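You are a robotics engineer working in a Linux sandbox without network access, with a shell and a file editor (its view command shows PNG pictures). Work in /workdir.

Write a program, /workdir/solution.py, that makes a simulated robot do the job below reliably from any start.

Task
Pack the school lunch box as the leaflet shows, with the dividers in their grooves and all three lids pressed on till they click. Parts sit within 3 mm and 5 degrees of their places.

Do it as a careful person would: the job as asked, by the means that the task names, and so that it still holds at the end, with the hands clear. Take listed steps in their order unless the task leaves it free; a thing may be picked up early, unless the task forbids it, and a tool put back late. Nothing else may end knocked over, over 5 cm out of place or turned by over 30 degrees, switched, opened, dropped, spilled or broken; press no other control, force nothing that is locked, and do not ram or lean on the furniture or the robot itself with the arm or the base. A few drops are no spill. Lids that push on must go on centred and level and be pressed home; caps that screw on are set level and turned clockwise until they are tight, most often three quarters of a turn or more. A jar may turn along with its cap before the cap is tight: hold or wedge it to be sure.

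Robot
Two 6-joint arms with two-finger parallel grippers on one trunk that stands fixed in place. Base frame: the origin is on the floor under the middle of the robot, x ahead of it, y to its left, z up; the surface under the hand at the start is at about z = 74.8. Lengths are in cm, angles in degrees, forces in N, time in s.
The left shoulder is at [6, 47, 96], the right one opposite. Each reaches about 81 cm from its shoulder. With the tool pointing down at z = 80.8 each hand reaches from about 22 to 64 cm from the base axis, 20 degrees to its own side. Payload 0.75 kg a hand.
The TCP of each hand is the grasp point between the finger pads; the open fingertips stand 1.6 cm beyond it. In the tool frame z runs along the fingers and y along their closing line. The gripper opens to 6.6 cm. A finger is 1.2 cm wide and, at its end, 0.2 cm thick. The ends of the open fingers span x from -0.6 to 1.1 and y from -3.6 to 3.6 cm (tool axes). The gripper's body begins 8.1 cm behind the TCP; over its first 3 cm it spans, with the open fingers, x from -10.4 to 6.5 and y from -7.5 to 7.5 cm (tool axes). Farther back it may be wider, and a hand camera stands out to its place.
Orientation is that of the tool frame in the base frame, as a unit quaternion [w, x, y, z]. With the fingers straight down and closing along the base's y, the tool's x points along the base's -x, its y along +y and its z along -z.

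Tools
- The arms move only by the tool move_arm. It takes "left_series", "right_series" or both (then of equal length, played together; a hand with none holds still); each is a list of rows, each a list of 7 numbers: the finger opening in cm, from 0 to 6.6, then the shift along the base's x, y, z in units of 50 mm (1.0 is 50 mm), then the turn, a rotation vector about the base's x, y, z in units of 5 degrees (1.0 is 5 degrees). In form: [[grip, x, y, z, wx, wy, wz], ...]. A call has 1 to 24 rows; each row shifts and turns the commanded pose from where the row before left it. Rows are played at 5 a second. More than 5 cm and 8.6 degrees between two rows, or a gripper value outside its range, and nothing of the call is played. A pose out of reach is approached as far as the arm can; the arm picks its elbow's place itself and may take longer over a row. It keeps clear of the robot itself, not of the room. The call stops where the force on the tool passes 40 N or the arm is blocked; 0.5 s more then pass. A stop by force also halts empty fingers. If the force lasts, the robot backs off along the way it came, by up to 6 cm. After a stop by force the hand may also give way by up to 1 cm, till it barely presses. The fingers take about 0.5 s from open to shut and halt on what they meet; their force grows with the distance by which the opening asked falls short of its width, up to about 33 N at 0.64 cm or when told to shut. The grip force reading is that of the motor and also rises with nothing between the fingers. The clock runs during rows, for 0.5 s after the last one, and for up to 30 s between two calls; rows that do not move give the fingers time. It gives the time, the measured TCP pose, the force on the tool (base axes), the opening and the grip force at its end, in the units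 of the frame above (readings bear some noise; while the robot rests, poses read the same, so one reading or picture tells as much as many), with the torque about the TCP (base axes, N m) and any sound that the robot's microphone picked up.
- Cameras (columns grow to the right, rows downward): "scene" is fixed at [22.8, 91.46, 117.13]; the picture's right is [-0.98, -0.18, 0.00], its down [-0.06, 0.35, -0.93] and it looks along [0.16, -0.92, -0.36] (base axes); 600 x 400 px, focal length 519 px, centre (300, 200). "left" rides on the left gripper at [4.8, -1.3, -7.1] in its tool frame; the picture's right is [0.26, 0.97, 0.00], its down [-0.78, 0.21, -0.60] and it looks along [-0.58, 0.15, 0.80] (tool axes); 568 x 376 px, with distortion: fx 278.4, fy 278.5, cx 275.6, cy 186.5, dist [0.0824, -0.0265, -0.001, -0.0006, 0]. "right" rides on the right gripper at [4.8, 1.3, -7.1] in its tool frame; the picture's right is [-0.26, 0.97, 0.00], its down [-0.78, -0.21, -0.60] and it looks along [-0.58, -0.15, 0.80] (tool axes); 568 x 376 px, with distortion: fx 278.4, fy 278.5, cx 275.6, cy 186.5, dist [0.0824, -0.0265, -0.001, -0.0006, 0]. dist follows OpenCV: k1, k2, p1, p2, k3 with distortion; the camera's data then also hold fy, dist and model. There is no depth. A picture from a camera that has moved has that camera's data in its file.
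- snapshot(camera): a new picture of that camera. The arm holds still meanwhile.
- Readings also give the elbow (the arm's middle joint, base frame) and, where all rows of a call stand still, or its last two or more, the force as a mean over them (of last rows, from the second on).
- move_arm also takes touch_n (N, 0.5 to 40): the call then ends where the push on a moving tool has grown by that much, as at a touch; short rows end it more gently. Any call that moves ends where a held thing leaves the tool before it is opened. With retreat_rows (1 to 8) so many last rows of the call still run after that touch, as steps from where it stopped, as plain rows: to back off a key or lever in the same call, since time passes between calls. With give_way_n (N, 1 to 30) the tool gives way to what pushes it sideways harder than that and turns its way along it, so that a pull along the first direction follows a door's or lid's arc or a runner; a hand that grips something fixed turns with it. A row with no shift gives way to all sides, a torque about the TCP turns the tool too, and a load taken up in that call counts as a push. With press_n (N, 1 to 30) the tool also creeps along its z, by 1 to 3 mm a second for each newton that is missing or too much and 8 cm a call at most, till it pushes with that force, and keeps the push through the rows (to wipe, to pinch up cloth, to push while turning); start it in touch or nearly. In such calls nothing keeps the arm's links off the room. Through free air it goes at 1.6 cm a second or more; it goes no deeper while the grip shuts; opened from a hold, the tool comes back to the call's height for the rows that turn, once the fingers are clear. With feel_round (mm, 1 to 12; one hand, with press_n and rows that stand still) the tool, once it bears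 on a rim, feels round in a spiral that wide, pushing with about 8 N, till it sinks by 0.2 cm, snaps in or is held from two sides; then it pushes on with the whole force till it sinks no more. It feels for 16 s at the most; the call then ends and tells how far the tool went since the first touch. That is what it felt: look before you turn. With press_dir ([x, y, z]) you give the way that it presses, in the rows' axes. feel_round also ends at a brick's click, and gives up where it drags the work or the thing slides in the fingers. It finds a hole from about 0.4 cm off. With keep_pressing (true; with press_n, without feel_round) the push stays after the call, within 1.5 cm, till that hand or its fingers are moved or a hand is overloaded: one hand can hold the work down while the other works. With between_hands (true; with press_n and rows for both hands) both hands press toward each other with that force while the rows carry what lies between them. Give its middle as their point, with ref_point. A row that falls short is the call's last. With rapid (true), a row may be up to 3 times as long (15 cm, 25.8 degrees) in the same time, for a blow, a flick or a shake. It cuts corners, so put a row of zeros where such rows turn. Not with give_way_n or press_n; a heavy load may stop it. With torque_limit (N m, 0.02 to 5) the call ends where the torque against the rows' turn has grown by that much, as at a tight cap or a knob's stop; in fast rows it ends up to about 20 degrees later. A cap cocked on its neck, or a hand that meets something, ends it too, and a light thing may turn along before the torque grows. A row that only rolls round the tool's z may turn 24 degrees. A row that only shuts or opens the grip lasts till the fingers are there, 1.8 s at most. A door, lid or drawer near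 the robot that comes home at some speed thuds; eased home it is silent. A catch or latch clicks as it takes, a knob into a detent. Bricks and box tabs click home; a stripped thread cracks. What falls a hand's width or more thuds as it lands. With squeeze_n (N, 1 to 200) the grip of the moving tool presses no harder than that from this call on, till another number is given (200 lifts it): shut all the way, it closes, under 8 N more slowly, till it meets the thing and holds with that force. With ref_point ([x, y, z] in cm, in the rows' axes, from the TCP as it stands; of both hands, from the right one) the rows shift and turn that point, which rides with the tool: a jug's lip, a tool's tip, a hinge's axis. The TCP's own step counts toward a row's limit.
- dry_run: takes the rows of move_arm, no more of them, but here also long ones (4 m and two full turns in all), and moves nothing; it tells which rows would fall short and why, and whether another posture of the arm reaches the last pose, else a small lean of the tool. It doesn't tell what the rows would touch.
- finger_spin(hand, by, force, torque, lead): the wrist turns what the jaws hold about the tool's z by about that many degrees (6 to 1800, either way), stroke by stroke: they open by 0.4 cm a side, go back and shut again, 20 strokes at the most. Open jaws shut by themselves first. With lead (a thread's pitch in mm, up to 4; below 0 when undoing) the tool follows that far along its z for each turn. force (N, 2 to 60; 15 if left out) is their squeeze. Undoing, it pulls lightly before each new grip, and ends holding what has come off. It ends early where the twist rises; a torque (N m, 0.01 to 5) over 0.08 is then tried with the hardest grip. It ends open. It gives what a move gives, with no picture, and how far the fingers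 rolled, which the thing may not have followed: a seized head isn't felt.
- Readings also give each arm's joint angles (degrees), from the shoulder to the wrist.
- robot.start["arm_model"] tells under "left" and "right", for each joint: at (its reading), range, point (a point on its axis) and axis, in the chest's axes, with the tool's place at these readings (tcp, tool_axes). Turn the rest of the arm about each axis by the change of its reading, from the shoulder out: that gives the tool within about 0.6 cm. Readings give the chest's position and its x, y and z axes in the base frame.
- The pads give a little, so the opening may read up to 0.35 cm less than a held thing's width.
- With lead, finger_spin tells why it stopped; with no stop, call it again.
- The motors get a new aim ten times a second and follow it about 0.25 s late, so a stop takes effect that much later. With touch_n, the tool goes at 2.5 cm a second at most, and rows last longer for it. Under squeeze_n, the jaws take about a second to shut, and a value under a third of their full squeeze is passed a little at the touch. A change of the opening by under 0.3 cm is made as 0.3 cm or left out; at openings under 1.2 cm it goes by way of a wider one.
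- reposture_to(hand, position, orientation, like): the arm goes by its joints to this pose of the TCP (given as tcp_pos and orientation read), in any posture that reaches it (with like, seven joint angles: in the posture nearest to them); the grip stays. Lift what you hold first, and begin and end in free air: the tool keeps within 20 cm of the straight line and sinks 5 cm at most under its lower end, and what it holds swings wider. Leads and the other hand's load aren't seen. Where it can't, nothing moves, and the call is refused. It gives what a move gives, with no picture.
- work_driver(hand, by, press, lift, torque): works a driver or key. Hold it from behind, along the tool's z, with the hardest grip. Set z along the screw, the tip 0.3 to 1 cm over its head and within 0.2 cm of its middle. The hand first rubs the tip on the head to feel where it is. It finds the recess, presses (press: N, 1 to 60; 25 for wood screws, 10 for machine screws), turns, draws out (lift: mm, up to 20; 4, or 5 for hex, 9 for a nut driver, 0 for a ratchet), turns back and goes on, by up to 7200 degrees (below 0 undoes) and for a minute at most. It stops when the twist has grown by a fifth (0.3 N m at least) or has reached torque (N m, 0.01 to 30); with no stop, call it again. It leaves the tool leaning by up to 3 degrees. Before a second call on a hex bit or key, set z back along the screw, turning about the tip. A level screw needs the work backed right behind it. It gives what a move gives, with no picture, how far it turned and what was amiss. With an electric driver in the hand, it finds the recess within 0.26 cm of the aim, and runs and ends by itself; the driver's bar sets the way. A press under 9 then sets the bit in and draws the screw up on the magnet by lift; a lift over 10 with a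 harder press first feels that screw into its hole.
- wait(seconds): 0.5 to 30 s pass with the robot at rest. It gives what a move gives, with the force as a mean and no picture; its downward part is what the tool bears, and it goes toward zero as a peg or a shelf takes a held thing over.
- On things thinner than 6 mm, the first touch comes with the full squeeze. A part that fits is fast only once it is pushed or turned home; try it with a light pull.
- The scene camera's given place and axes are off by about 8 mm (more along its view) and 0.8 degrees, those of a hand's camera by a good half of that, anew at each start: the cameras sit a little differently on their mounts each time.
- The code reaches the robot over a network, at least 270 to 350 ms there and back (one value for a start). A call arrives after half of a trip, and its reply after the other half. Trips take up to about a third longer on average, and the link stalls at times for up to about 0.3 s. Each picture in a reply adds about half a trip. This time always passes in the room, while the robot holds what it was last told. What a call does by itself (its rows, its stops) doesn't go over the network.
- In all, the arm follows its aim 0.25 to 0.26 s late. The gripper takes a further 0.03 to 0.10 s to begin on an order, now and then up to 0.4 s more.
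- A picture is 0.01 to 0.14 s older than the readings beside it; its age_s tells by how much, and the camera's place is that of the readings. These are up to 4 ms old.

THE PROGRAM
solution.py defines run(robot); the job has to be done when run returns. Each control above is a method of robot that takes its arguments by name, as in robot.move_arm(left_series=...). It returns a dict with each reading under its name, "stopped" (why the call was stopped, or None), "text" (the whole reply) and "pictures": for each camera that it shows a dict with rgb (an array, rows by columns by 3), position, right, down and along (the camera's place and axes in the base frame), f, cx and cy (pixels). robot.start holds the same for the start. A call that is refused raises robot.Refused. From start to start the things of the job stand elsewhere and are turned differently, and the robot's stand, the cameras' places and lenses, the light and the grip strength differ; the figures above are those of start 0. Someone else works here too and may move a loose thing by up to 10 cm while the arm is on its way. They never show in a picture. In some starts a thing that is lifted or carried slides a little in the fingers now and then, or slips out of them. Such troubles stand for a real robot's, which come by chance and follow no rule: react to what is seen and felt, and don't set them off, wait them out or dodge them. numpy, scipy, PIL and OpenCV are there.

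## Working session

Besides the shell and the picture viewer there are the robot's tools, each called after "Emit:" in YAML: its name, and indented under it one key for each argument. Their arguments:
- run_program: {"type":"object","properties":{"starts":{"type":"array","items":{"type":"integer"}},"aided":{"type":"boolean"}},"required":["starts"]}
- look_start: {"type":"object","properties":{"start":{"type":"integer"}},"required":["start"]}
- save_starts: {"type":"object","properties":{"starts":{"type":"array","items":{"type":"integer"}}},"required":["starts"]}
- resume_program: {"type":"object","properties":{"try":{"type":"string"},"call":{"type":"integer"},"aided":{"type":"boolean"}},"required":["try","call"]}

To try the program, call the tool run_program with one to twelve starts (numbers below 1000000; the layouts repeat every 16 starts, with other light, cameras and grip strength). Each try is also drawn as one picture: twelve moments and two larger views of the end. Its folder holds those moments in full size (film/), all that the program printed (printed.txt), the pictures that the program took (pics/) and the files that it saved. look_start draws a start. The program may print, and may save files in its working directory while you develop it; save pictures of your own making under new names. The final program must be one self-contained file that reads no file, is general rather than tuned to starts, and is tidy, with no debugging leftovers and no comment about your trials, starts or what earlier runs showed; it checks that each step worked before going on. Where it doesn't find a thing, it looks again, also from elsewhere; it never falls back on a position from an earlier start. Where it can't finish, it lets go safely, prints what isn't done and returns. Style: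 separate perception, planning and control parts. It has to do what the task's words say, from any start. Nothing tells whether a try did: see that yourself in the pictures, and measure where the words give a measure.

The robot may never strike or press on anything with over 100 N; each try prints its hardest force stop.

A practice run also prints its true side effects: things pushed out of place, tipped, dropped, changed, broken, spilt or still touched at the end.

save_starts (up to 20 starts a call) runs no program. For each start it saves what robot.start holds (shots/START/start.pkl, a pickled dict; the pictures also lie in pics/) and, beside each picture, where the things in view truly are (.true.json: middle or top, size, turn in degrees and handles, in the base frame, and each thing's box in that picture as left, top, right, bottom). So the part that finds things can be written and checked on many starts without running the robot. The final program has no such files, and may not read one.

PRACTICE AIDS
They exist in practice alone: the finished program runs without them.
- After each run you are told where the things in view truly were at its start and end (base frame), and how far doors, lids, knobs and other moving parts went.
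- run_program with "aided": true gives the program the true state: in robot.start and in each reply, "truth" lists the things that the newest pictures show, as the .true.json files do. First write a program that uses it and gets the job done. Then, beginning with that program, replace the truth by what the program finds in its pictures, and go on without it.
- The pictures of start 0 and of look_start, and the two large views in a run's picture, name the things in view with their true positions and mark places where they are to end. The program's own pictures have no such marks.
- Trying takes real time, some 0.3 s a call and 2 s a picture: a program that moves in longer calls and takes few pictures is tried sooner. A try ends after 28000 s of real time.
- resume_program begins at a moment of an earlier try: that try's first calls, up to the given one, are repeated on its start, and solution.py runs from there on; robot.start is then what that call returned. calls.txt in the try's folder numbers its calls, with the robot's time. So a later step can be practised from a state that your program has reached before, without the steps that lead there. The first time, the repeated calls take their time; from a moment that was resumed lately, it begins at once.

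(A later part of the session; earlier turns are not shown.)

```bash
cd /workdir && cat src/i_skills.py; cat dev/build.sh dev/trace.py
```

```text
# =============================================================================
# Control: looking, taking, setting down and pressing
# =============================================================================
class Trouble(Exception):
    """A step didn't work out."""


class Stuck(Trouble):
    """There is no plan for a move."""


class Hopeless(Exception):
    """The job can't be finished."""


def other(side):
    return SIDES[1 - SIDES.index(side)]


class Mover:
    """Moves the two arms about without touching anything, and takes their pictures."""

    def __init__(self, robot, scene):
        self.robot, self.scene = robot, scene
        self.arms = {side: Arm(robot, hand) for side, hand in scene.hands.items()}

    def check(self, arm, stopped):
        if stopped and "left the tool" in stopped and arm.hand.held:
            self.miss_load(arm)
        if stopped:
            raise Trouble(f"the {arm.side} arm was stopped ({stopped})")

    def miss_load(self, arm):
        """The held thing is gone: it will have to be looked for."""
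        thing, arm.hand.held = arm.hand.held, None
        self.scene.belief.attach(thing, None)
        thing.lose()
        raise Trouble(f"the {thing.kind.name} slipped out of the fingers")

    def go(self, arm, tool, pace=1.0):
        self.check(arm, arm.go(tool, pace))

    def arrive(self, arm, tool, pace, free=True, tolerance=0.12):
        """Go to a pose, and again while the readings tell that the soft joints fell short of it."""
        for _ in range(4):
            self.check(arm, arm.go(tool, pace, free=free))
            miss = (arm.pose - tool)[:3, 3]
            if np.linalg.norm(miss[:2]) < tolerance and abs(miss[2]) < (0.2 if free else 0.4):
                return
        if free and np.linalg.norm(miss) > 0.6:
            raise Trouble(f"the {arm.side} hand doesn't get to its aim")

    def cruising_height(self, arm, tool):
        """The TCP's height at which the hand and its load pass over everything."""
        tops = [apply(thing.pose, thing.kind.wire)[:, 2].max() for thing in self.scene.known()
                if not self.scene.holder(thing)]
        points = np.vstack([solid.corners for solid in gripper(OPEN)])
        if arm.hand.held:
            points = np.vstack([points, apply(arm.hand.held.local, arm.hand.held.kind.wire)])
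        return max(tops + [TABLE + 6.2]) + 1.8 - (points @ tool[2, :3]).min()

    def rise(self, arm, height=0.0):
        height = max(height, self.cruising_height(arm, arm.pose))
        stopped = arm.pose[2, 3] < height - 0.5 and arm.go(shifted(arm.pose, Z * (height - arm.pose[2, 3])), 1.5)
        if arm.adrift and arm.pose[2, 3] > height - 3:
            arm.anchor()
        self.check(arm, stopped)

    def make_ready(self, arm):
        """Lift a hand clear and, if it is empty, open it so that its camera sees well."""
        self.rise(arm)
        if not arm.hand.held and arm.grip < OPEN:
            arm.set_grip(OPEN, squeeze_n=200)

    def travel(self, arm, tool):
        """Go up, over and down to a pose; the other arm makes way if it has to."""
        height = max(self.cruising_height(arm, arm.pose), self.cruising_height(arm, tool))
        self.rise(arm, height)
        over = shifted(tool, Z * max(0, height - tool[2, 3]))
        idle = self.arms[other(arm.side)]
        if not self.keeps_off(arm, (self.route(arm, over) or []) + [tool]):
            self.park(idle)
        self.fly(arm, over)
        if over[2, 3] > tool[2, 3]:
            self.go(arm, tool, 1.5)

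    def keeps_off(self, arm, path):
        idle = self.arms[other(arm.side)]
        return all(arms_apart(arm.side, step, idle.side, idle.pose) for step in path[::-2])

    def route(self, arm, goal):
        """A free way to a pose: the direct one, a curved one, one that draws the hand in first or a higher one; or None."""
        obstacles, home = Obstacles(self.scene), SHOULDERS[arm.side] + (32, -8 * np.sign(SHOULDERS[arm.side][1]), 0)
        for (share, lift), bulge in itertools.product([(0, 0), (0.25, 0), (0.5, 0), (0.25, 6), (0.6, 8), (1, 10)], (0, 9)):
            ends = [shifted(end, share * (home - end[:3, 3]) * [1, 1, 0] + Z * lift) for end in (arm.pose, goal)]
            middle = sweep(arm.side, *ends, bulge)
            if middle and all(obstacles.clearance(step, OPEN) > 0.3 for step in middle[1:-1:2]):
                path = line(arm.pose, ends[0])[:-1] + middle + line(ends[1], goal)[1:]
                if np.abs(np.diff([joints_for(arm.side, step) for step in path], axis=0)).max() < 60:
                    return path
        return None

    def fly(self, arm, goal):
        path = self.route(arm, goal)
        if path is None:
            raise Trouble(f"the {arm.side} arm has no free way")
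        self.check(arm, arm.follow(path, 2.5 if arm.hand.held else 3.5))

    def park(self, arm):
        home = plan_park(arm.hand)
        if gap(arm.pose, home)[0] > 2:
            self.rise(arm)
            self.fly(arm, home)

    def view(self, arm):
        picture = Picture(self.robot.snapshot(camera=arm.side)["pictures"][arm.side], arm.hand.warmth)
        arm.read_camera(picture)
        self.scene.belief.doubt(arm.hand.flex, [0.03, 0.03, 0.03, 0.06, 0.06, 0.06])
        return View(self.scene, picture, arm.hand.camera)

    def view_from(self, arm, tool):
        """The view from a pose, or None if the arm can't get there."""
        if (posture_cost(arm.side, tool, 0) > 4 or tool[2, 3] < self.cruising_height(arm, tool) + 1
                or Obstacles(self.scene).clearance(tool, OPEN) < 1):
            return None
        self.make_ready(arm)
        if self.route(arm, tool) is None:
            return None
        self.travel(arm, tool)
        return self.view(arm)


class Surveyor:
    """Finds the things, and how the arms' readings are off."""
    ROUND_THE_BOX = [(34, 5, 10), (26, 37, 5), (26, -38, 10), (30, -13, -10), (24, 0, 25), (32, 42, 22),
                     (27, 17, -5), (30, -53, 20), (33, -23, 25), (34, 0, 25), (30, 17, 28), (38, 0, 25),
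                     (37, 20, 30), (37, -20, 30), (43, 0, 22), (43, 30, 25), (43, -30, 25)]

    def __init__(self, mover):
        self.mover, self.scene = mover, mover.scene
        self.middle = None

    def begin(self):
        for arm in self.mover.arms.values():
            self.mover.park(arm)
        first = self.find_box()
        for side in (first, other(first)):
            self.calibrate(self.mover.arms[side])
        self.middle = self.scene.box.place
        table_map, views, kept = TableMap(), self.views(self.scene.parts), []
        for view, target in views:
            table_map.add(view)
            kept.append((view, target))
            if len(kept) > 5 and self.scene.settle_mats(table_map):
                census = Census(self.scene, self.scene.parts)
                return any(census.add(*entry) for entry in itertools.chain(kept, views))
        raise Trouble("the board and the tray aren't to be seen")

    def find_box(self):
        box = self.scene.box
        box.sightings = 0
        for (x, y), swing, side in itertools.product([(46, 0), (46, 20), (46, -20), (58, 0), (34, 0)], (0, 35), SIDES):
            arm = self.mover.arms[side]
            view = self.mover.view_from(arm, viewpoint(arm.hand, np.array([x, y, TABLE]), 42, swing, 12, 150))
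            if view and self.scene.search(view, box, np.array([x, y]), 35):
                return side
        raise Trouble("the box isn't to be seen")

    def calibrate(self, arm):
        """Pictures of the box from several sides tell the camera's colour cast, and where it and the fingers truly are."""
        pictures, warmths, located = [], [], False
        for distance, swing, lean in self.ROUND_THE_BOX:
            view = self.mover.view_from(arm, viewpoint(arm.hand, self.scene.box.place + Z, distance, swing, lean))
            if view:
                if self.scene.follow(view, self.scene.box):
                    warmths.append(view.warmth())
                    arm.hand.warmth = np.median(warmths)
                pictures.append(view.picture)
                located = located or (len(pictures) > 3 and self.scene.locate_fingers(arm.hand, pictures))
            if len(warmths) > 4 and located:
                return
        if len(warmths) < 2:
            raise Trouble(f"the {arm.side} hand can't be calibrated on the box")

    def views(self, sought, near=None):
        """Frozen views of the table from one place after another, and what each is aimed at."""
        for side, tool, target in plan_views(self.scene, self.middle, near):
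            view = self.mover.view_from(self.mover.arms[side], tool)
            if view:
                for thing in [thing for thing in self.scene.tracked() if thing not in sought]:
                    self.scene.track(view, thing)
                yield view.frozen(), target

    def look_for(self, things, near=None):
        """Look till the places of some things are certain, or there is nowhere else to look from."""
        census = Census(self.scene, things)
        any(census.add(*entry) for entry in self.views(things, near))


class Handler:
    """Takes things, sets them down, drags and presses them."""
    CLOSE_BY = [(24, 0, 0), (26, 0, 12), (30, 0, 20), (36, 0, 25), (42, 0, 25)]

    def __init__(self, mover):
        self.mover, self.scene, self.arms = mover, mover.scene, mover.arms

    @property
    def clicks(self):
        return sum(arm.clicks for arm in self.arms.values())

    def look(self, arm, thing, afresh=False):
        """Track the box, a thing and its neighbours; whether the thing showed, or None if the picture can't tell."""
        view, scene = self.mover.view(arm), self.scene
        near = [part for part in scene.tracked() if np.linalg.norm(part.place - thing.place) < part.kind.radius + 11]
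        seen = {part: scene.follow(view, part) for part in dict.fromkeys([scene.box, thing, *near])}
        if afresh and scene.reconsider(view, thing):
            return True
        return seen[thing]

    def inspect(self, thing):
        """Look at a thing from above with the free hands, and from more sides if that leaves doubt."""
        verdicts = []
        for arm in self.arms.values():
            self.mover.make_ready(arm)
            if arm.hand.held:
                self.mover.park(arm)
        for turned, side in itertools.product((0, 45, -45), self.scene.free_sides()):
            arm = self.arms[side]
            tools = [viewpoint(arm.hand, thing.middle, distance, swing + turned, lean, 150)
                     for distance, swing, lean in self.CLOSE_BY]
            tool = next((tool for tool in tools if posture_cost(arm.side, tool, 0) < 3), None)
            if tool is not None:
                self.mover.travel(arm, tool)
                verdicts.append(self.look(arm, thing))
            if abs(verdicts.count(True) - verdicts.count(False)) > 1:
                break
        if verdicts.count(True) <= verdicts.count(False):
            self.lose(thing)

    def lose(self, thing):
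        thing.lose()
        raise Trouble(f"the {thing.kind.name} isn't where it should be")

    def post(self, arm, points):
        """Bring the idle hand to where it can watch, unless it sees well enough already."""
        idle = self.arms[other(arm.side)]
        tool = plan_post(self.scene, idle.hand, arm.hand, points)
        if tool is None:
            self.mover.park(idle)
            return None
        distance, angle = gap(idle.pose, tool)
        if distance > 1.5 or angle > 5:
            self.mover.rise(idle)
            if not self.mover.keeps_off(idle, self.mover.route(idle, tool) or []):
                self.mover.park(idle)
            self.mover.fly(idle, tool)
        return idle

    def close_in(self, thing, grasp):
        """Bring the open fingers round a thing, looking twice on the way; False if the grasp no longer fits."""
        arm, planned, verdicts = self.arms[grasp.side], grasp.tool_on(thing), []
        thing.grips_tried.append(planned)
        self.mover.rise(arm)
        arm.set_grip(grasp.opening, squeeze_n=200)
        self.mover.travel(arm, shifted(planned, Z * RISE))
        for height in (thing.kind.height + 1.2 - apply(grasp.hold, FINGERTIP)[2], 0):
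            verdicts.append(self.look(arm, thing, afresh=not verdicts and thing.kind is LONG_DIVIDER and not thing.parent))
            if verdicts[-1] is False or verdicts == [None, None]:
                self.lose(thing)
            tool = grasp.tool_on(thing)
            distance, angle = gap(tool, planned)
            if distance > 1.5 or angle > 10 or Obstacles(self.scene, [thing]).clearance(tool, grasp.opening) < -0.2:
                return False
            self.mover.arrive(arm, shifted(tool, thing.pose[:3, 2] * height), 1.0)
        return True

    def shut(self, arm, thing, grasp):
        grip = GRIPS[thing.kind]
        arm.set_grip(0, 9 if grip.squeeze < 20 else 4, squeeze_n=grip.squeeze)
        if not max(grip.width - 0.7 - 0.6 * grip.spare, 0.08) < arm.hand.opening < grip.width + 0.45:
            arm.set_grip(grasp.opening, 4)
            self.lose(thing)

    def take(self, thing, grasp, lift=2.0):
        """Grip a thing and lift it; False if that has to be planned anew."""
        arm = self.arms[grasp.side]
        if not self.close_in(thing, grasp):
            return False
        self.shut(arm, thing, grasp)
        off = step_of(grasp.hold @ inverse(arm.pose) @ thing.pose @ grasp.first_turn) * [1, 0, 1, 0, 1, 0]
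        askew = abs(grasp.hold[2, 1])
        self.scene.belief.reset(thing, arm.hand.tool, inverse(grasp.hold) @ nudge(off),
                                [0.12, 0.05 + 1.5 * askew, 0.12, 0.6 + 40 * askew, 1.5, 0.6])
        arm.hand.held = thing
        self.mover.go(arm, shifted(arm.pose, Z * lift), 0.7)
        self.check_hold(arm)
        if lift > 1:
            self.look(arm, thing)
        return True

    def check_hold(self, arm):
        """The opening tells whether the held thing is still there."""
        if arm.hand.opening < max(GRIPS[arm.hand.held.kind].width - 2, 0.05):
            self.mover.miss_load(arm)

    def watch(self, arm, watcher):
        self.check_hold(arm)
        for viewer in filter(None, (arm, watcher)):
            self.look(viewer, arm.hand.held)

    def servo(self, arm, goal, offset, tolerance, watcher):
        """Bring the held thing to a pose in a goal's frame, by what both cameras show."""
        thing = arm.hand.held
        lever = DEG * thing.kind.radius * (1 if thing.kind.period else 0.5)
        for attempt in range(7):
            self.watch(arm, watcher)
            miss = step_of(inverse(goal.pose @ offset) @ thing.pose)
            if max(np.abs(miss[:2]).max(), abs(miss[2]) / 3, np.abs(miss[3:]).max() * lever) < tolerance * 1.15 ** attempt:
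                return
            if np.linalg.norm(miss[:2]) > 1.5:
                break
            self.mover.go(arm, goal.pose @ offset @ inverse(thing.local), 0.5)
< truncated lines 325-361 >
...   watcher = self.carry(arm, goal, pose(Z * over))
        if goal.base:
            self.servo(arm, goal, pose(Z * over), 0.1 if thing.kind in LIDS else 0.15, watcher)
        fall = min(Obstacles(self.scene).drop(goal.pose @ inverse(thing.local), grip.release), over)
        if goal.base and fall + 0.6 < over and thing.kind not in LIDS:
            self.mover.go(arm, goal.pose @ pose(Z * (fall + 0.5)) @ inverse(thing.local), 0.7)
            self.servo(arm, goal, pose(Z * (fall + 0.5)), 0.1, watcher)
        self.mover.arrive(arm, goal.pose @ pose(Z * (fall + 0.05)) @ inverse(thing.local), 0.4, free=False)
        self.let_go(arm, goal, fall)

    def shift(self, thing, grasp, goal):
        """Put right a thing that stands a little off its goal. The joints' readings are fine enough for so short a way."""
        if self.take(thing, grasp, 0.15):
            arm = self.arms[grasp.side]
            self.mover.arrive(arm, goal.pose @ pose(Z * 0.1) @ inverse(thing.local), 0.4, free=False, tolerance=0.06)
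            self.let_go(arm, goal, 0)
            self.inspect(thing)

    def ease_in(self, arm, goal, steps, push):
        """Lower the held thing corner first and level it, by some steps of its goal's way; they push the box a little."""
        thing, box = arm.hand.held, self.scene.box
        watcher = self.carry(arm, goal, goal.entry)
        self.servo(arm, goal, goal.entry, 0.1, watcher)
        tools = [goal.pose @ goal.tipped(*step) @ inverse(thing.local) for step in steps]
        self.mover.go(arm, tools[0], 0.4)
        self.mover.check(arm, arm.follow([arm.pose] + tools[1:], 0.15, False))
        box.local = shifted(box.local, goal.pose[:3, :3] @ goal.outward * push)
        self.scene.belief.doubt(box, [0.2, 0.2, 0, 0, 0, 0.7])
        return watcher

    def cover(self, arm, rim):
        """Put the lid on the box. Whether it went over the rim all round shows once it lies free."""
        lid = arm.hand.held
        self.ease_in(arm, rim, [(1.2, 0.3, 0.55), (1.2, 0.05, 0.75), (1.2, -0.25, 0.95), (0.6, -0.3, 0.95), (0, -0.3, 0.9),
                                (0, -0.15, 0.8)], -0.15)
        self.let_go(arm, rim, 0)
        self.scene.belief.doubt(lid, [0, 0, 0.2, 1.0, 1.0, 0])

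    def slot_in(self, arm, slot):
        """Put a divider in its grooves. If it goes in beside them, the next try aims the other way."""
        thing = arm.hand.held
        watcher = self.ease_in(arm, slot, [(0.65, -0.15, 0.7), (0.65, 0.25, 0.7), (0.33, 0.33, 0.75), (0, 0.38, 0.9),
                                           (0, 0.33, 1.6)], 0.3)
        self.scene.belief.doubt(thing, [0.05, 0, 0.05, 0, 1.0, 0])
        self.watch(arm, watcher)
        _, asides, heights = slot.ends(thing).T
        if np.ptp(heights) > 0.6 or heights.mean() > slot.RIM - 1.0 or np.abs(asides).max() > 0.42:
            slot.aside = np.clip(slot.aside - np.clip(0.4 * asides.mean(), -0.15, 0.15), -0.35, 0.35)
            raise Trouble(f"the {thing.kind.name} missed its grooves")
        self.mover.check(arm, arm.go(shifted(arm.pose, Z * (0.1 - heights.mean())), 0.5, free=False))
        self.let_go(arm, slot, 0)

    def drag(self, goal):
        """Slide the box to a goal by one of its walls."""
        box, grasp = self.scene.box, plan_drag(self.scene, goal)
        if grasp is None:
            raise Stuck("the box can't be gripped")
        if not self.close_in(box, grasp):
            return
        arm = self.arms[grasp.side]
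        self.shut(arm, box, grasp)
        on_hand = inverse(arm.pose) @ box.pose
        stopped = arm.go(goal @ inverse(on_hand), 0.8, free=False)
        reached = arm.pose @ on_hand
        self.scene.belief.reset(box, None, flat_pose(*reached[:2, 3], TABLE, yaw_of(reached)), Scene.FLAT * [1, 1, 1, 1, 1, 0.6])
        arm.set_grip(grasp.opening, 4)
        self.mover.check(arm, stopped)
        self.inspect(box)

    def touch(self, thing, point):
        """Set the shut fingers of the better arm on a point of a thing's top."""
        plan = plan_touch(self.scene, apply(thing.pose, point), [thing])
        if plan is None:
            raise Trouble(f"the {thing.kind.name} can't be reached with a fingertip")
        arm, on_thing = self.arms[plan[0]], inverse(thing.pose) @ plan[1]
        self.mover.rise(arm)
        arm.set_grip(0, squeeze_n=200)
        self.mover.travel(arm, shifted(plan[1], Z * 1.5))
        if self.look(arm, thing) is False or gap(thing.pose @ on_thing, plan[1])[0] > 1.5:
            self.lose(thing)
        self.mover.arrive(arm, shifted(thing.pose @ on_thing, Z * 0.4), 0.5)
        self.mover.check(arm, arm.go(shifted(thing.pose @ on_thing, Z * -0.15), 0.3, free=False))
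        return arm

    def withdraw(self, arm):
        self.mover.go(arm, shifted(arm.pose, Z * 2.0), 0.7)
        self.mover.make_ready(arm)

    def press(self, lid, forces):
        """Press on the middle of a lid, harder each time, till it clicks."""
        arm, clicks = self.touch(lid, Z * lid.kind.height), self.clicks
        for force in forces:
            if arm.push(force) or self.clicks > clicks:
                break
        self.scene.belief.doubt(lid, [0.1, 0.1, 0.2, 1, 1, 0])
        self.scene.belief.doubt(lid.parent, [0.15, 0.15, 0, 0, 0, 0])
        self.withdraw(arm)

    def slide(self, thing, point, goal, tolerance):
        """Slide a flat thing along under a fingertip on a point of it, till that point is seen over a goal."""
        arm = self.touch(thing, point)
        start = apply(thing.pose, point)
        tip, way = apply(inverse(arm.pose), start), np.linalg.norm(goal.pose[:3, 3] - start)
        tool, stopped = shifted(arm.pose, Z * -(0.25 + 0.08 * way)), None
        for _ in range(6):
            at, before = apply(thing.pose, point), arm.pose
            shift = (goal.pose[:3, 3] - at) * [1, 1, 0]
            if stopped or np.linalg.norm(shift) < tolerance or np.linalg.norm((apply(before, tip) - at)[:2]) > 1.5:
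                break
            shift *= min(4 / np.linalg.norm(shift), 1)
            stopped = arm.follow(line(tool, shifted(tool, shift)), 0.6, False)
            tool, moved = shifted(tool, shift), (arm.pose - before)[:3, 3] * [1, 1, 0]
            thing.local = shifted(thing.local, moved @ (thing.parent.pose[:3, :3] if thing.parent else np.eye(3)))
            self.scene.belief.doubt(thing, Scene.FLAT * [1, 1, 0, 0, 0, 1] * min(0.3 + np.linalg.norm(shift) / 3, 2))
            self.look(arm, thing)
        self.scene.belief.doubt(thing, [0.2, 0.2, 0, 0, 0, 1])
        self.withdraw(arm)
        self.mover.check(arm, stopped)
        self.inspect(thing)
#!/bin/bash
cd /workdir
cat src/*.py dev/trace.py "$@" > solution.py && python3 -m py_compile solution.py && rm -rf __pycache__


# ---------------------------------------------------------------- development tracing
import pickle, time, traceback, resource
np.set_printoptions(precision=2, suppress=True, linewidth=200)
class Trace:
    NAMES={'lunch box':'teal lunch box','sandwich':'sandwich quarter','purple pot':'purple snack pot','yellow pot':'yellow snack pot','muffin':'chocolate muffin','box lid':'lunch box lid','closed purple pot':'purple snack pot','closed yellow pot':'yellow snack pot'}
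    def __init__(s): s.f=open('notes.txt','w'); s.truth={}; s.log=[]; s.t=0; s.calls=0; s.depth=0; s.t0=time.time(); s.npic=0; s.scene=None
    def note(s,*a): print(f'{s.calls:4d} {s.t:5.0f}'+' '*s.depth,*a,file=s.f); s.f.flush()
    def take(s,r):
        names={t['name'] for t in r.get('truth',[])}
        for n in names: s.truth[n]=[t for t in r['truth'] if t['name']==n]
    def true(s,thing):
        ts=s.truth.get(s.NAMES.get(thing.kind.name,thing.kind.name))
        return min(ts,key=lambda t:np.linalg.norm(np.array(t['centre'])-thing.middle)) if ts else None
    def rel(s,thing):
        t=s.true(thing); b=s.true(s.scene.box)
        if not t or not b: return ''
        B=flat_pose(*b['centre'][:2],74.8,b['yaw']+90)
        if thing is s.scene.box: return f"true {t['centre'][:2]} {t['yaw']+90:.0f} est {thing.place[:2]} {yaw_of(thing.pose):.1f}"
        L=inverse(s.scene.box.pose)@thing.pose
        return f"true {apply(inverse(B),t['centre'])} foot {t['foot_top_z'][0]-74.8:.1f} y{t['yaw']:.0f} t{t['tilt']} est {apply(inverse(s.scene.box.pose),thing.middle)} y{yaw_of(L):.1f} t{tilt_of(L):.1f}"
TR=Trace(); note=TR.note
class Spy:
    def __init__(s,robot): s.r=robot; s.start=robot.start; s.Refused=robot.Refused; TR.take(robot.start)
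    def __getattr__(s,name):
        def call(**kw):
            r=getattr(s.r,name)(**kw); TR.calls+=name!='snapshot'; TR.t=r.get('t',TR.t); TR.take(r)
            if name=='snapshot': TR.npic+=1
            else:
                x=[l for l in r['text'].split('\n') if not l.startswith(('t:','left_','right_','chest','stops so','left joints allow','right joints allow')) and l.strip()]
                if x: note('REPLY',' | '.join(x)[:330])
            return r
        return call
def short(v):
    if isinstance(v,Thing): return v.kind.name
    if isinstance(v,(Arm,Hand)): return v.side
    if isinstance(v,Grasp): y,l=yaw_and_lean(v.hold); return f'<{v.side} c{v.cost:.1f} at{v.hold[:2,3]} y{y:.0f} l{-l[1]:.0f} t{yaw_of(v.first_turn):.0f},{yaw_of(v.last_turn):.0f}>'
    if isinstance(v,Goal): return f'goal{v.local[:3,3]}'
    if isinstance(v,np.ndarray) and v.shape==(4,4): return f'P{v[:3,3]}'
    if isinstance(v,(list,tuple)): return '['+','.join(short(x) for x in v[:6])+']'
    if isinstance(v,(Scene,View)): return ''
    return str(v)[:60]
def traced(owner,name,after=None,head=True):
    f=owner[name] if isinstance(owner,dict) else getattr(owner,name); skip=0 if isinstance(owner,dict) else 1
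    def g(*a,**k):
        if head: note(name,*[short(x) for x in a[skip:]]); TR.depth+=1
        try: r=f(*a,**k)
        except Exception as e:
            if head: TR.depth-=1; note('!!',name,repr(e)[:200])
            raise
        if head: TR.depth-=1
        if after: after(r,*a,**k)
        return r
    if isinstance(owner,dict): owner[name]=g
    else: setattr(owner,name,g)
def _view(r,s,arm):
    _fits.clear()
    sc=s.scene; TR.scene=sc; d=r.picture.data
    TR.log.append(dict(side=arm.side,call=TR.calls,c={**d,'rgb':None},warmth=arm.hand.warmth,cam=arm.hand.camera.pose,
        tools={k:(h.tool.pose,h.opening) for k,h in sc.hands.items()},things=[(t.kind.name,t.pose,t.sightings) for t in sc.things],truth=dict(TR.truth),mats=[m.pose for m in sc.mats]))
    with open('log.pkls','ab') as f: pickle.dump(TR.log[-1],f)
    TR.log[-1]=dict(side=arm.side)
traced(Mover,'view',_view,False)
_fits=[]
def _fit(r,*a,**k): _fits.append(r)
traced(View,'fit',_fit,False)
def _track(r,s,view,thing):
    f=_fits[-1] if len(_fits)==1 else max(_fits[-3:],key=lambda f:f.matched); n=len(_fits); _fits.clear()
    if r is False or (r is None and f.expected>=(20 if f.visible>.2 else 55)) or (r and s.holder(thing)):
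        note(f'  #{len(TR.log)-1}',TR.log[-1]['side'][0],thing.kind.name,r,f'{f.matched}/{f.expected} v{f.visible:.2f}',TR.rel(thing) if r else '')
traced(Scene,'track',_track,False)
def _adopt(r,s,view,thing,c): _fits.clear(); note(f'  #{len(TR.log)-1} adopt',thing.kind.name,f'm{max(x[0] for x in c):.2f}',thing.place,f'y{yaw_of(thing.pose):.0f} t{tilt_of(thing.pose):.0f}',(TR.true(thing) or {}).get('centre',''))
traced(Scene,'adopt',_adopt,False)
traced(Scene,'locate_fingers',lambda r,s,h,p:note('fingers',r,step_of(inverse(camera_mount(h.side))@h.camera.local)),False)
traced(TableMap,'mat',lambda r,*a:note('mat',r[0][:2,3],'%.0f %.2f'%(yaw_of(r[0]),r[1])),False)
traced(Scene,'settle_mats',lambda r,s,m:note('mats',r,'edges %.1f %.1f'%(s.near_edge,s.far_edge),[t['centre'] for n in ('white draining board','grey snack board') for t in TR.truth.get(n,[])]),False)
def _go(r,s,target,*a,**k):
    e=(s.pose-target)[:3,3]
    if np.abs(e).max()>.3: note('  go',s.side,'err',e,s.reply[s.side+'_ft_force'])
traced(Arm,'go',_go,False)
traced(Arm,'set_grip',lambda r,s,w,*a,**k:note('  grip',s.side,w,'->',s.hand.opening,s.reply[s.side+'_finger_force']) if w==0 else None,False)
traced(Arm,'push',lambda r,s,f:note('  push',f,s.pose[:3,3]),False)
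traced(Arm,'anchor')
for n in ('take','set_down','slot_in','drag','shift','slide','press'): traced(Handler,n)
traced(Handler,'servo',lambda r,s,arm,goal,off,*a:note('  servo',step_of(inverse(goal.pose@off)@arm.hand.held.pose)),False)
traced(Handler,'cover'); traced(Job,'uncover'); traced(Job,'review')
_ends=Goal.ends
def ends(s,d):
    r=_ends(s,d)
    if TR.scene.holder(d): note('  ends',r.ravel(),TR.rel(d))
    return r
Goal.ends=ends
_let_go=Handler.let_go
def let_go(s,arm,goal,fall):
    t=arm.hand.held
    if goal.base: s.mover.view(arm) if DEVLOOK else 0; note('LETGO',t.kind.name,'fall %.2f'%fall,TR.rel(t))
    _let_go(s,arm,goal,fall)
Handler.let_go=let_go; DEVLOOK=True
traced(Handler,'inspect',lambda r,s,t:note('INSPECT',t.kind.name,TR.rel(t)),False)
traced(Surveyor,'calibrate',lambda r,s,arm:note('offsets',arm.hand.flange.offsets,'w%.2f'%arm.hand.warmth,TR.rel(s.scene.box)))
def _census(ts):
    out=[]; b=TR.true(TR.scene.box)
    for t in ts:
        x=TR.true(t) if t.sightings else None
        if not x or not b: out.append((t.kind.name,t.sightings)); continue
        e=t.middle-x['centre']-np.r_[TR.scene.box.place[:2]-b['centre'][:2],0]
        if t.sightings<3 or np.linalg.norm(e[:2])>1.1 or abs(e[2])>.4 or abs(tilt_of(t.pose)-x['tilt'])>5: out.append((t.kind.name,t.sightings,str(e),round(tilt_of(t.pose)),x['tilt']))
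    note('found',len(TR.log),out)
traced(Surveyor,'look_for',lambda r,s,ts,*a,**k:_census(ts))
traced(Surveyor,'begin',lambda r,s:_census(s.scene.parts),False)
traced(Job,'pack',lambda r,s,st:note('DONE',st.thing.kind.name,TR.rel(st.thing)),False)
for n in ('move_to','put_back'): traced(Job,n)
_print=print
def print(*a,**k):
    if 'file' not in k: note('PRINT',*a)
    if 'file' in k or not str(a[0]).startswith('Going on'): _print(*a,**k)
_run=run
def run(robot):
    try: _run(Spy(robot))
    except Exception: note(traceback.format_exc()); _print('CRASH',traceback.format_exc()[-600:])
    finally:
        note('END real',round(time.time()-TR.t0),'cpu',round(time.process_time()),'pictures',TR.npic,'MB',resource.getrusage(resource.RUSAGE_SELF).ru_maxrss//1024); pickle.dump(TR.moves,open('moves.pkl','wb'))
TR.moves=[]
_follow=Arm.follow
def follow(s,path,pace=3.5,free=True,**k):
    rec=dict(side=s.side,call=TR.calls,start=s.hand.flange.readings.copy(),target=s.hand.readings_for(path[-1]),terms=s.joints.terms.copy(),free=free,pace=pace,held=s.hand.held and s.hand.held.kind.name)
    play=s.play
    def p(commands,**o): rec['commands']=np.array([joints_for(s.side,c) for c in commands]); return play(commands,**o)
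    s.play=p
    try: r=_follow(s,path,pace,free,**k)
    finally: del s.play
    rec.update(end=s.hand.flange.readings.copy(),stopped=r,force=s.reply[s.side+'_ft_force']); TR.moves.append(rec); return r
Arm.follow=follow
```

```bash
cd /workdir && cat src/j_job.py
```

```text
# =============================================================================
# The job
# =============================================================================
class Step:
    """A step of the leaflet: a kind, and its place in the box, whose x points away from the robot."""

    def __init__(self, kind, x, y, z, yaw=0, on=BOX, closed=None):
        self.kind, self.local, self.on, self.closed = kind, flat_pose(x, y, z, yaw), on, closed
        self.thing = self.aim = self.home = None
        self.done = self.stale = False
        self.tries = self.shifts = self.presses = self.clicks = 0


def leaflet():
    on_block, on_pot = BOX_FLOOR + FREEZER_BLOCK.height, BOX_FLOOR + POT_LID_SEAT
    return [Step(LONG_DIVIDER, 0, 3.6, BOX_FLOOR), Step(LONG_DIVIDER, 0, -3.6, BOX_FLOOR, 180),
            Step(SHORT_DIVIDER, 0, 7.125, BOX_FLOOR, 90), Step(SHORT_DIVIDER, 0, -7.125, BOX_FLOOR, 90),
            Step(FREEZER_BLOCK, 0, 0, BOX_FLOOR),
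            Step(SANDWICH, 3.5, 0, on_block), Step(SANDWICH, -3.5, 0, on_block),
            Step(PURPLE_POT, 3.83, 7.13, BOX_FLOOR), Step(YELLOW_POT, -3.83, 7.13, BOX_FLOOR),
            Step(PURPLE_LID, 3.83, 7.13, on_pot, on=PURPLE_POT, closed=CLOSED_PURPLE_POT),
            Step(YELLOW_LID, -3.83, 7.13, on_pot, on=YELLOW_POT, closed=CLOSED_YELLOW_POT),
            Step(MUFFIN, 3.83, -7.13, BOX_FLOOR), Step(SATSUMA, -3.83, -7.13, BOX_FLOOR),
            Step(BOX_LID, 0, 0, BOX_LID_SEAT, 90)]


class Job:
    """Works through the leaflet. Each move is chosen by what was last seen, so that mishaps are made good."""
    MOVES = 24  # at most, for one step
    PRESSES = [(10, 15, 20, 26), (26, 33), (42,), (50,)]

    def __init__(self, robot):
        self.steps = leaflet()
        self.scene = Scene([step.kind for step in self.steps])
        self.mover = Mover(robot, self.scene)
        self.surveyor, self.handler = Surveyor(self.mover), Handler(self.mover)
        self.station = self.tray = self.origin = self.reviewed = None
        self.shunned = []

    def work(self):
        self.persist(self.survey, "the things aren't to be found")
        for step in self.steps[:-1]:
            self.pack(step)
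        self.review()
        self.pack(self.steps[-1])
        if self.jolted():
            print("The box was jolted as it was shut, so things in it may have shifted.")

    def persist(self, move, complaint):
        """Make one move after another till one tells that all is well."""
        for _ in range(self.MOVES):
            try:
                if move():
                    return
            except Trouble as trouble:
                print(f"Going on after a mishap: {trouble}.")
        raise Hopeless(complaint)

    def survey(self):
        self.surveyor.begin()
        stands = [thing.place for thing in self.scene.known() if thing.kind in DIVIDERS + (BOX_LID,)]
        if stands:
            self.tray = min(self.scene.mats, key=lambda mat: np.linalg.norm(mat.place - np.mean(stands, 0)))
        return bool(stands)

    def pack(self, step):
        step.clicks = self.handler.clicks
        self.persist(lambda: self.advance(step), f"the {step.kind.name} can't be put in its place")
        if step.kind in DIVIDERS:
            self.scene.fix(step.thing, step.local)
        sideways, _, turned, _ = self.goal(step).miss(step.thing)
        step.done = step.kind in LIDS or sideways < 0.3 and turned < 5
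        if step.closed:
            pot_step = self.step_of(step.on)
            pot_step.thing.kind, step.thing.sightings = step.closed, 0
            self.check_again(pot_step)

    def check_again(self, step):
        """Look anew at a packed thing, which later work may have nudged, and put it right."""
        step.stale, step.shifts = True, 0
        self.scene.belief.doubt(step.thing, [0.15, 0.15, 0, 0, 0, 1.0 * bool(step.kind.period)])
        self.pack(step)

    def review(self):
        """Before the box is shut, check all that stands loose in it."""
        for step in self.steps:
            if step.on is BOX and step.kind not in DIVIDERS + (FREEZER_BLOCK, BOX_LID):
                self.check_again(step)
        self.reviewed = self.scene.box.pose

    def jolted(self):
        return gap(self.scene.box.pose, self.reviewed)[0] > 1.2

    def uncover(self, step):
        """Make a move toward another review: put the lid down, take it off the box, or look."""
        lid, step.tries = step.thing, 0
        if self.scene.holder(lid):
            return
        if not overlap(footprint(BOX_LID, lid.pose), footprint(BOX, self.scene.box.pose)):
            self.review()
            return
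        grasp = step.home and plan_grasp(self.scene, lid, lid.pose, step.home.pose)
        if not grasp:
            raise Stuck("the box can't be uncovered")
        self.move_to(lid, step.home.pose, grasp)

    def step_of(self, kind):
        return next(step for step in self.steps if step.kind is kind)

    def goal(self, step):
        if step.on is BOX:
            return Goal(self.scene.box, step.local)
        return Goal(self.step_of(step.on).thing, pose(Z * POT_LID_SEAT))

    def free_things(self, kind):
        taken = [step.thing for step in self.steps]
        return [thing for thing in self.scene.parts if thing.kind is kind and thing not in taken]

    def advance(self, step):
        """Make the next move of a step; True once nothing is left to do."""
        if step.kind in LIDS and self.handler.clicks > step.clicks and not self.scene.holder(step.thing):
            return True
        self.free_hands(step)
        self.find_missing(step)
        if not self.settle_box(step):
            return False
        step.thing = step.thing or self.choose(step)
        thing, goal = step.thing, self.goal(step)
        sideways, _, turned, _ = goal.miss(thing)
        if step.stale:
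            step.stale = False
            self.handler.inspect(thing)
        elif thing.kind is BOX_LID and self.jolted():
            self.uncover(step)
        elif self.scene.holder(thing) or not goal.seats(thing):
            self.bring(step)
        elif thing.parent is not goal.base:
            self.scene.belief.attach(thing, goal.base)
        elif thing.kind in LIDS:
            self.close(step)
        elif thing.kind not in DIVIDERS and (sideways > 0.15 + 0.015 * step.shifts or turned > 3.5) and step.shifts < 5:
            self.correct(step)
        else:
            return True
        return False

    def carrying_cost(self, step, box_pose):
        """What it costs the hand that holds a step's thing to take it to its place in a box at some pose."""
        place = box_pose @ inverse(self.scene.box.pose) @ step.aim.pose
        stops = [place] + ([place @ step.aim.entry] if step.kind in DIVIDERS else [])
        return max(posture_cost(self.scene.holder(step.thing).side, stop @ inverse(step.thing.local), 2) for stop in stops)

    def on_its_way(self, step):
        """Whether a step's thing is held so that the hand can take it to its place."""
        return step.tries and self.scene.holder(step.thing) and self.carrying_cost(step, self.scene.box.pose) < np.inf

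    def free_hands(self, step):
        """Put back what is held and isn't worth another try. A divider, which doesn't stand by itself, is kept."""
        for arm in self.mover.arms.values():
            if arm.hand.held and arm.hand.held.kind not in DIVIDERS and not self.on_its_way(step):
                self.put_back(arm)

    def find_missing(self, step):
        """Look for whatever has gone from its place. For what this step needs, doubt at last all that lies outside the box."""
        scene = self.scene
        for thing in [thing for thing in scene.things if thing.doubtful]:
            self.surveyor.look_for([thing], thing.place)
        for things in ([scene.box], [self.goal(step).base], [step.thing] if step.thing else self.free_things(step.kind)):
            loose = [part for part in scene.parts if not part.parent and part.kind not in DIVIDERS]
            for sought in (things, things + loose, things):
                if not any(thing.sightings for thing in things):
                    self.surveyor.look_for(list(dict.fromkeys(sought)))
            if not any(thing.sightings for thing in things):
                raise Hopeless(f"the {things[0].kind.name} isn't to be seen")

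    def settle_box(self, step):
        """Bring the box to where both arms reach well, or the one that holds a divider; True once it stands there."""
        scene, box = self.scene, self.scene.box
        if self.on_its_way(step):
            return True
        if len(scene.free_sides()) < 2:
            self.station = plan_station(scene, lambda poses: [min(self.carrying_cost(step, at), 100) for at in poses],
                                        self.shunned)
        elif self.station is None or gap(box.pose, self.station)[0] > 2.5:
            tasks = [(task.kind, [thing.pose for thing in [task.thing] + self.free_things(task.kind)
                                  if thing and thing.sightings], task.local) for task in self.steps if not task.done]
            self.station = plan_station(scene, functools.partial(task_costs, scene, [task for task in tasks if task[1]]),
                                        self.shunned)
        else:
            return True
        if gap(box.pose, self.station)[0] < 0.1:
            return True
        try:
            if self.clear(lane(box, self.station)):
                self.handler.drag(self.station)
        except Stuck:
            self.shunned, self.station = self.shunned + [self.station], None
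            raise
        return False

    def choose(self, step):
        def cost(thing):
            grasp = plan_grasp(self.scene, thing, thing.pose, self.goal(step).pose)
            return grasp.cost if grasp else 100 + transfer_costs(thing.kind, thing.pose, self.goal(step).pose)[0]
        things = [thing for thing in self.free_things(step.kind) if thing.sightings]
        return min(things, key=cost) if len(things) > 1 else things[0]

    def keep_free(self):
        """The areas where nothing is to be set down."""
        return [footprint(MAT, self.tray.pose), lane(self.scene.box, self.station)]

    def move_to(self, thing, spot, grasp):
        self.origin = Goal(None, thing.pose @ grasp.first_turn)
        if self.handler.take(thing, grasp):
            self.handler.set_down(self.mover.arms[grasp.side], Goal(None, spot @ grasp.last_turn), 2.0)

    def put_back(self, arm):
        self.handler.set_down(arm, self.origin, 2.0)

    def clear(self, area, sparing=None):
        """Set aside one of the things in an area; True if there is none."""
        things = [thing for thing in in_the_way(self.scene, area) if thing is not sparing]
        plans = [(plan_rest(self.scene, thing, self.station @ self.step_of(thing.kind).local, self.keep_free() + [area],
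                            gone=[self.scene.box, *self.scene.packed()], no_way_on=2.5 * EXTRA_MOVE), thing)
                 for thing in things]
        if plans:
            (_, spot, grasp), thing = min(plans, key=lambda plan: plan[0][0])
            if grasp is None:
                raise Stuck(f"the {thing.kind.name} is in the way and can't be set aside")
            self.move_to(thing, spot, grasp)
        return not plans

    def bring(self, step):
        """Take a step's thing to its place, or make a move that gets it within reach."""
        thing, goal, scene = step.thing, self.goal(step), self.scene
        if not scene.holder(thing):
            step.tries = 0
            grasp = plan_grasp(scene, thing, thing.pose, goal.pose)
            if thing.kind not in DIVIDERS and self.prepare(thing, goal, grasp):
                return
            if grasp is None:
                self.shunned, self.station = self.shunned + [scene.box.pose], None
                raise Trouble(f"the {thing.kind.name} can't be reached")
            self.origin, step.aim = Goal(thing.parent, thing.local @ grasp.first_turn), goal.turned(grasp.last_turn)
            step.home = step.home or Goal(None, thing.pose)
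            if thing.kind in DIVIDERS:
                step.aim = Slot(scene.box, step.aim.local, thing.kind)
            elif thing.kind is BOX_LID:
                step.aim = Rim(scene.box, step.aim.local, grasp.side)
            if not self.handler.take(thing, grasp):
                return
            step.tries = self.MOVES if thing.kind in DIVIDERS else 3
        arm = self.mover.arms[scene.holder(thing).side]
        step.shifts, step.tries = 0, max(step.tries - 1, 0)
        if thing.kind in DIVIDERS:
            self.handler.slot_in(arm, step.aim)
        elif thing.kind is BOX_LID:
            self.handler.cover(arm, step.aim)
        else:
            over = 1.3 if thing.kind in LIDS else BOX.height + 0.6 - step.local[2, 3]
            self.handler.set_down(arm, step.aim, over)
        self.handler.inspect(thing)

    def prepare(self, thing, goal, grasp):
        """Where a grasp is poor or there is none, make a move that allows a better one; False if none does."""
        scene, cost = self.scene, grasp.cost if grasp else np.inf
        if cost < 9:
            return False
        relayed, spot, first = plan_rest(scene, thing, goal.pose, self.keep_free())
        if relayed < NO_WAY_ON and relayed + EXTRA_MOVE + fall_cost(2.3) * (thing.kind is FREEZER_BLOCK) < cost:
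            self.move_to(thing, spot, first)
            return True
        return grasp is None and self.unblock(thing, goal)

    def unblock(self, thing, goal):
        """Make a move for a thing that can't be gripped, or can't be handed on; False if there is none."""
        scene = self.scene
        if plan_grasp(scene, thing, thing.pose, thing.pose):
            loose = [part for part in scene.known() if part.kind not in DIVIDERS + (BOX, BOX_LID) and not part.parent]
            relayed, spot, _ = plan_rest(scene, thing, goal.pose, self.keep_free(), loose)
            areas = [footprint(thing.kind, spot, margin=margin) for margin in (2.5, 5)] if relayed < NO_WAY_ON else []
        elif thing.kind is FREEZER_BLOCK and handling_costs(thing.kind, thing.pose)[0] > 12:
            point, shift = plan_draw(thing)
            if self.clear(footprint(thing.kind, thing.pose, shifted(thing.pose, shift), margin=2.0), thing):
                self.handler.slide(thing, point, Goal(None, shifted(thing.pose @ pose(point), shift)), 1.5)
            return True
        else:
            areas = []
        areas += [footprint(thing.kind, thing.pose, margin=margin) for margin in (3, 7)]
        return not all(self.clear(area, thing) for area in areas)

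    def correct(self, step):
        """Shift a thing that stands in its compartment, but not close enough to its place."""
        thing, goal = step.thing, self.goal(step).nearest(step.thing)
        step.shifts, step.tries = step.shifts + 1, 0
        if thing.kind is FREEZER_BLOCK:
            self.handler.slide(thing, Z * thing.kind.height, goal, 0.09)
            return
        grasp = plan_shift(self.scene, thing, goal.pose)
        if grasp:
            self.origin = goal.turned(grasp.last_turn)
            self.handler.shift(thing, grasp, self.origin)

    def close(self, step):
        """Press a lid that lies on centred and level. If it won't click, set it on anew."""
        if step.presses == len(self.PRESSES):
            step.presses = 0
            self.bring(step)
            return
        step.presses += 1
        self.handler.press(step.thing, self.PRESSES[step.presses - 1])
        self.handler.inspect(step.thing)

    def stand_back(self):
        """Set down whatever is held, and take both hands away."""
        for arm in self.mover.arms.values():
            for move in [self.put_back] * bool(arm.hand.held) + [self.mover.park]:
                try:
                    move(arm)
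                except (Trouble, self.mover.robot.Refused) as trouble:
                    print(f"While standing back, {trouble}.")


def run(robot):
    job = Job(robot)
    try:
        job.work()
    except (Hopeless, robot.Refused) as trouble:
        print(f"Giving up: {trouble}.")
    job.stand_back()
    left = [step.kind.name for step in job.steps if not step.done]
    print("Not done: " + ", ".join(left) + "." if left else "The lunch box is packed and closed.")
```

```bash
cd /workdir && cp -r src backup/src_h && bash dev/build.sh && ls -la solution.py
```

```text
-rw-r--r-- 1 agent agent 145505 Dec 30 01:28 solution.py
```

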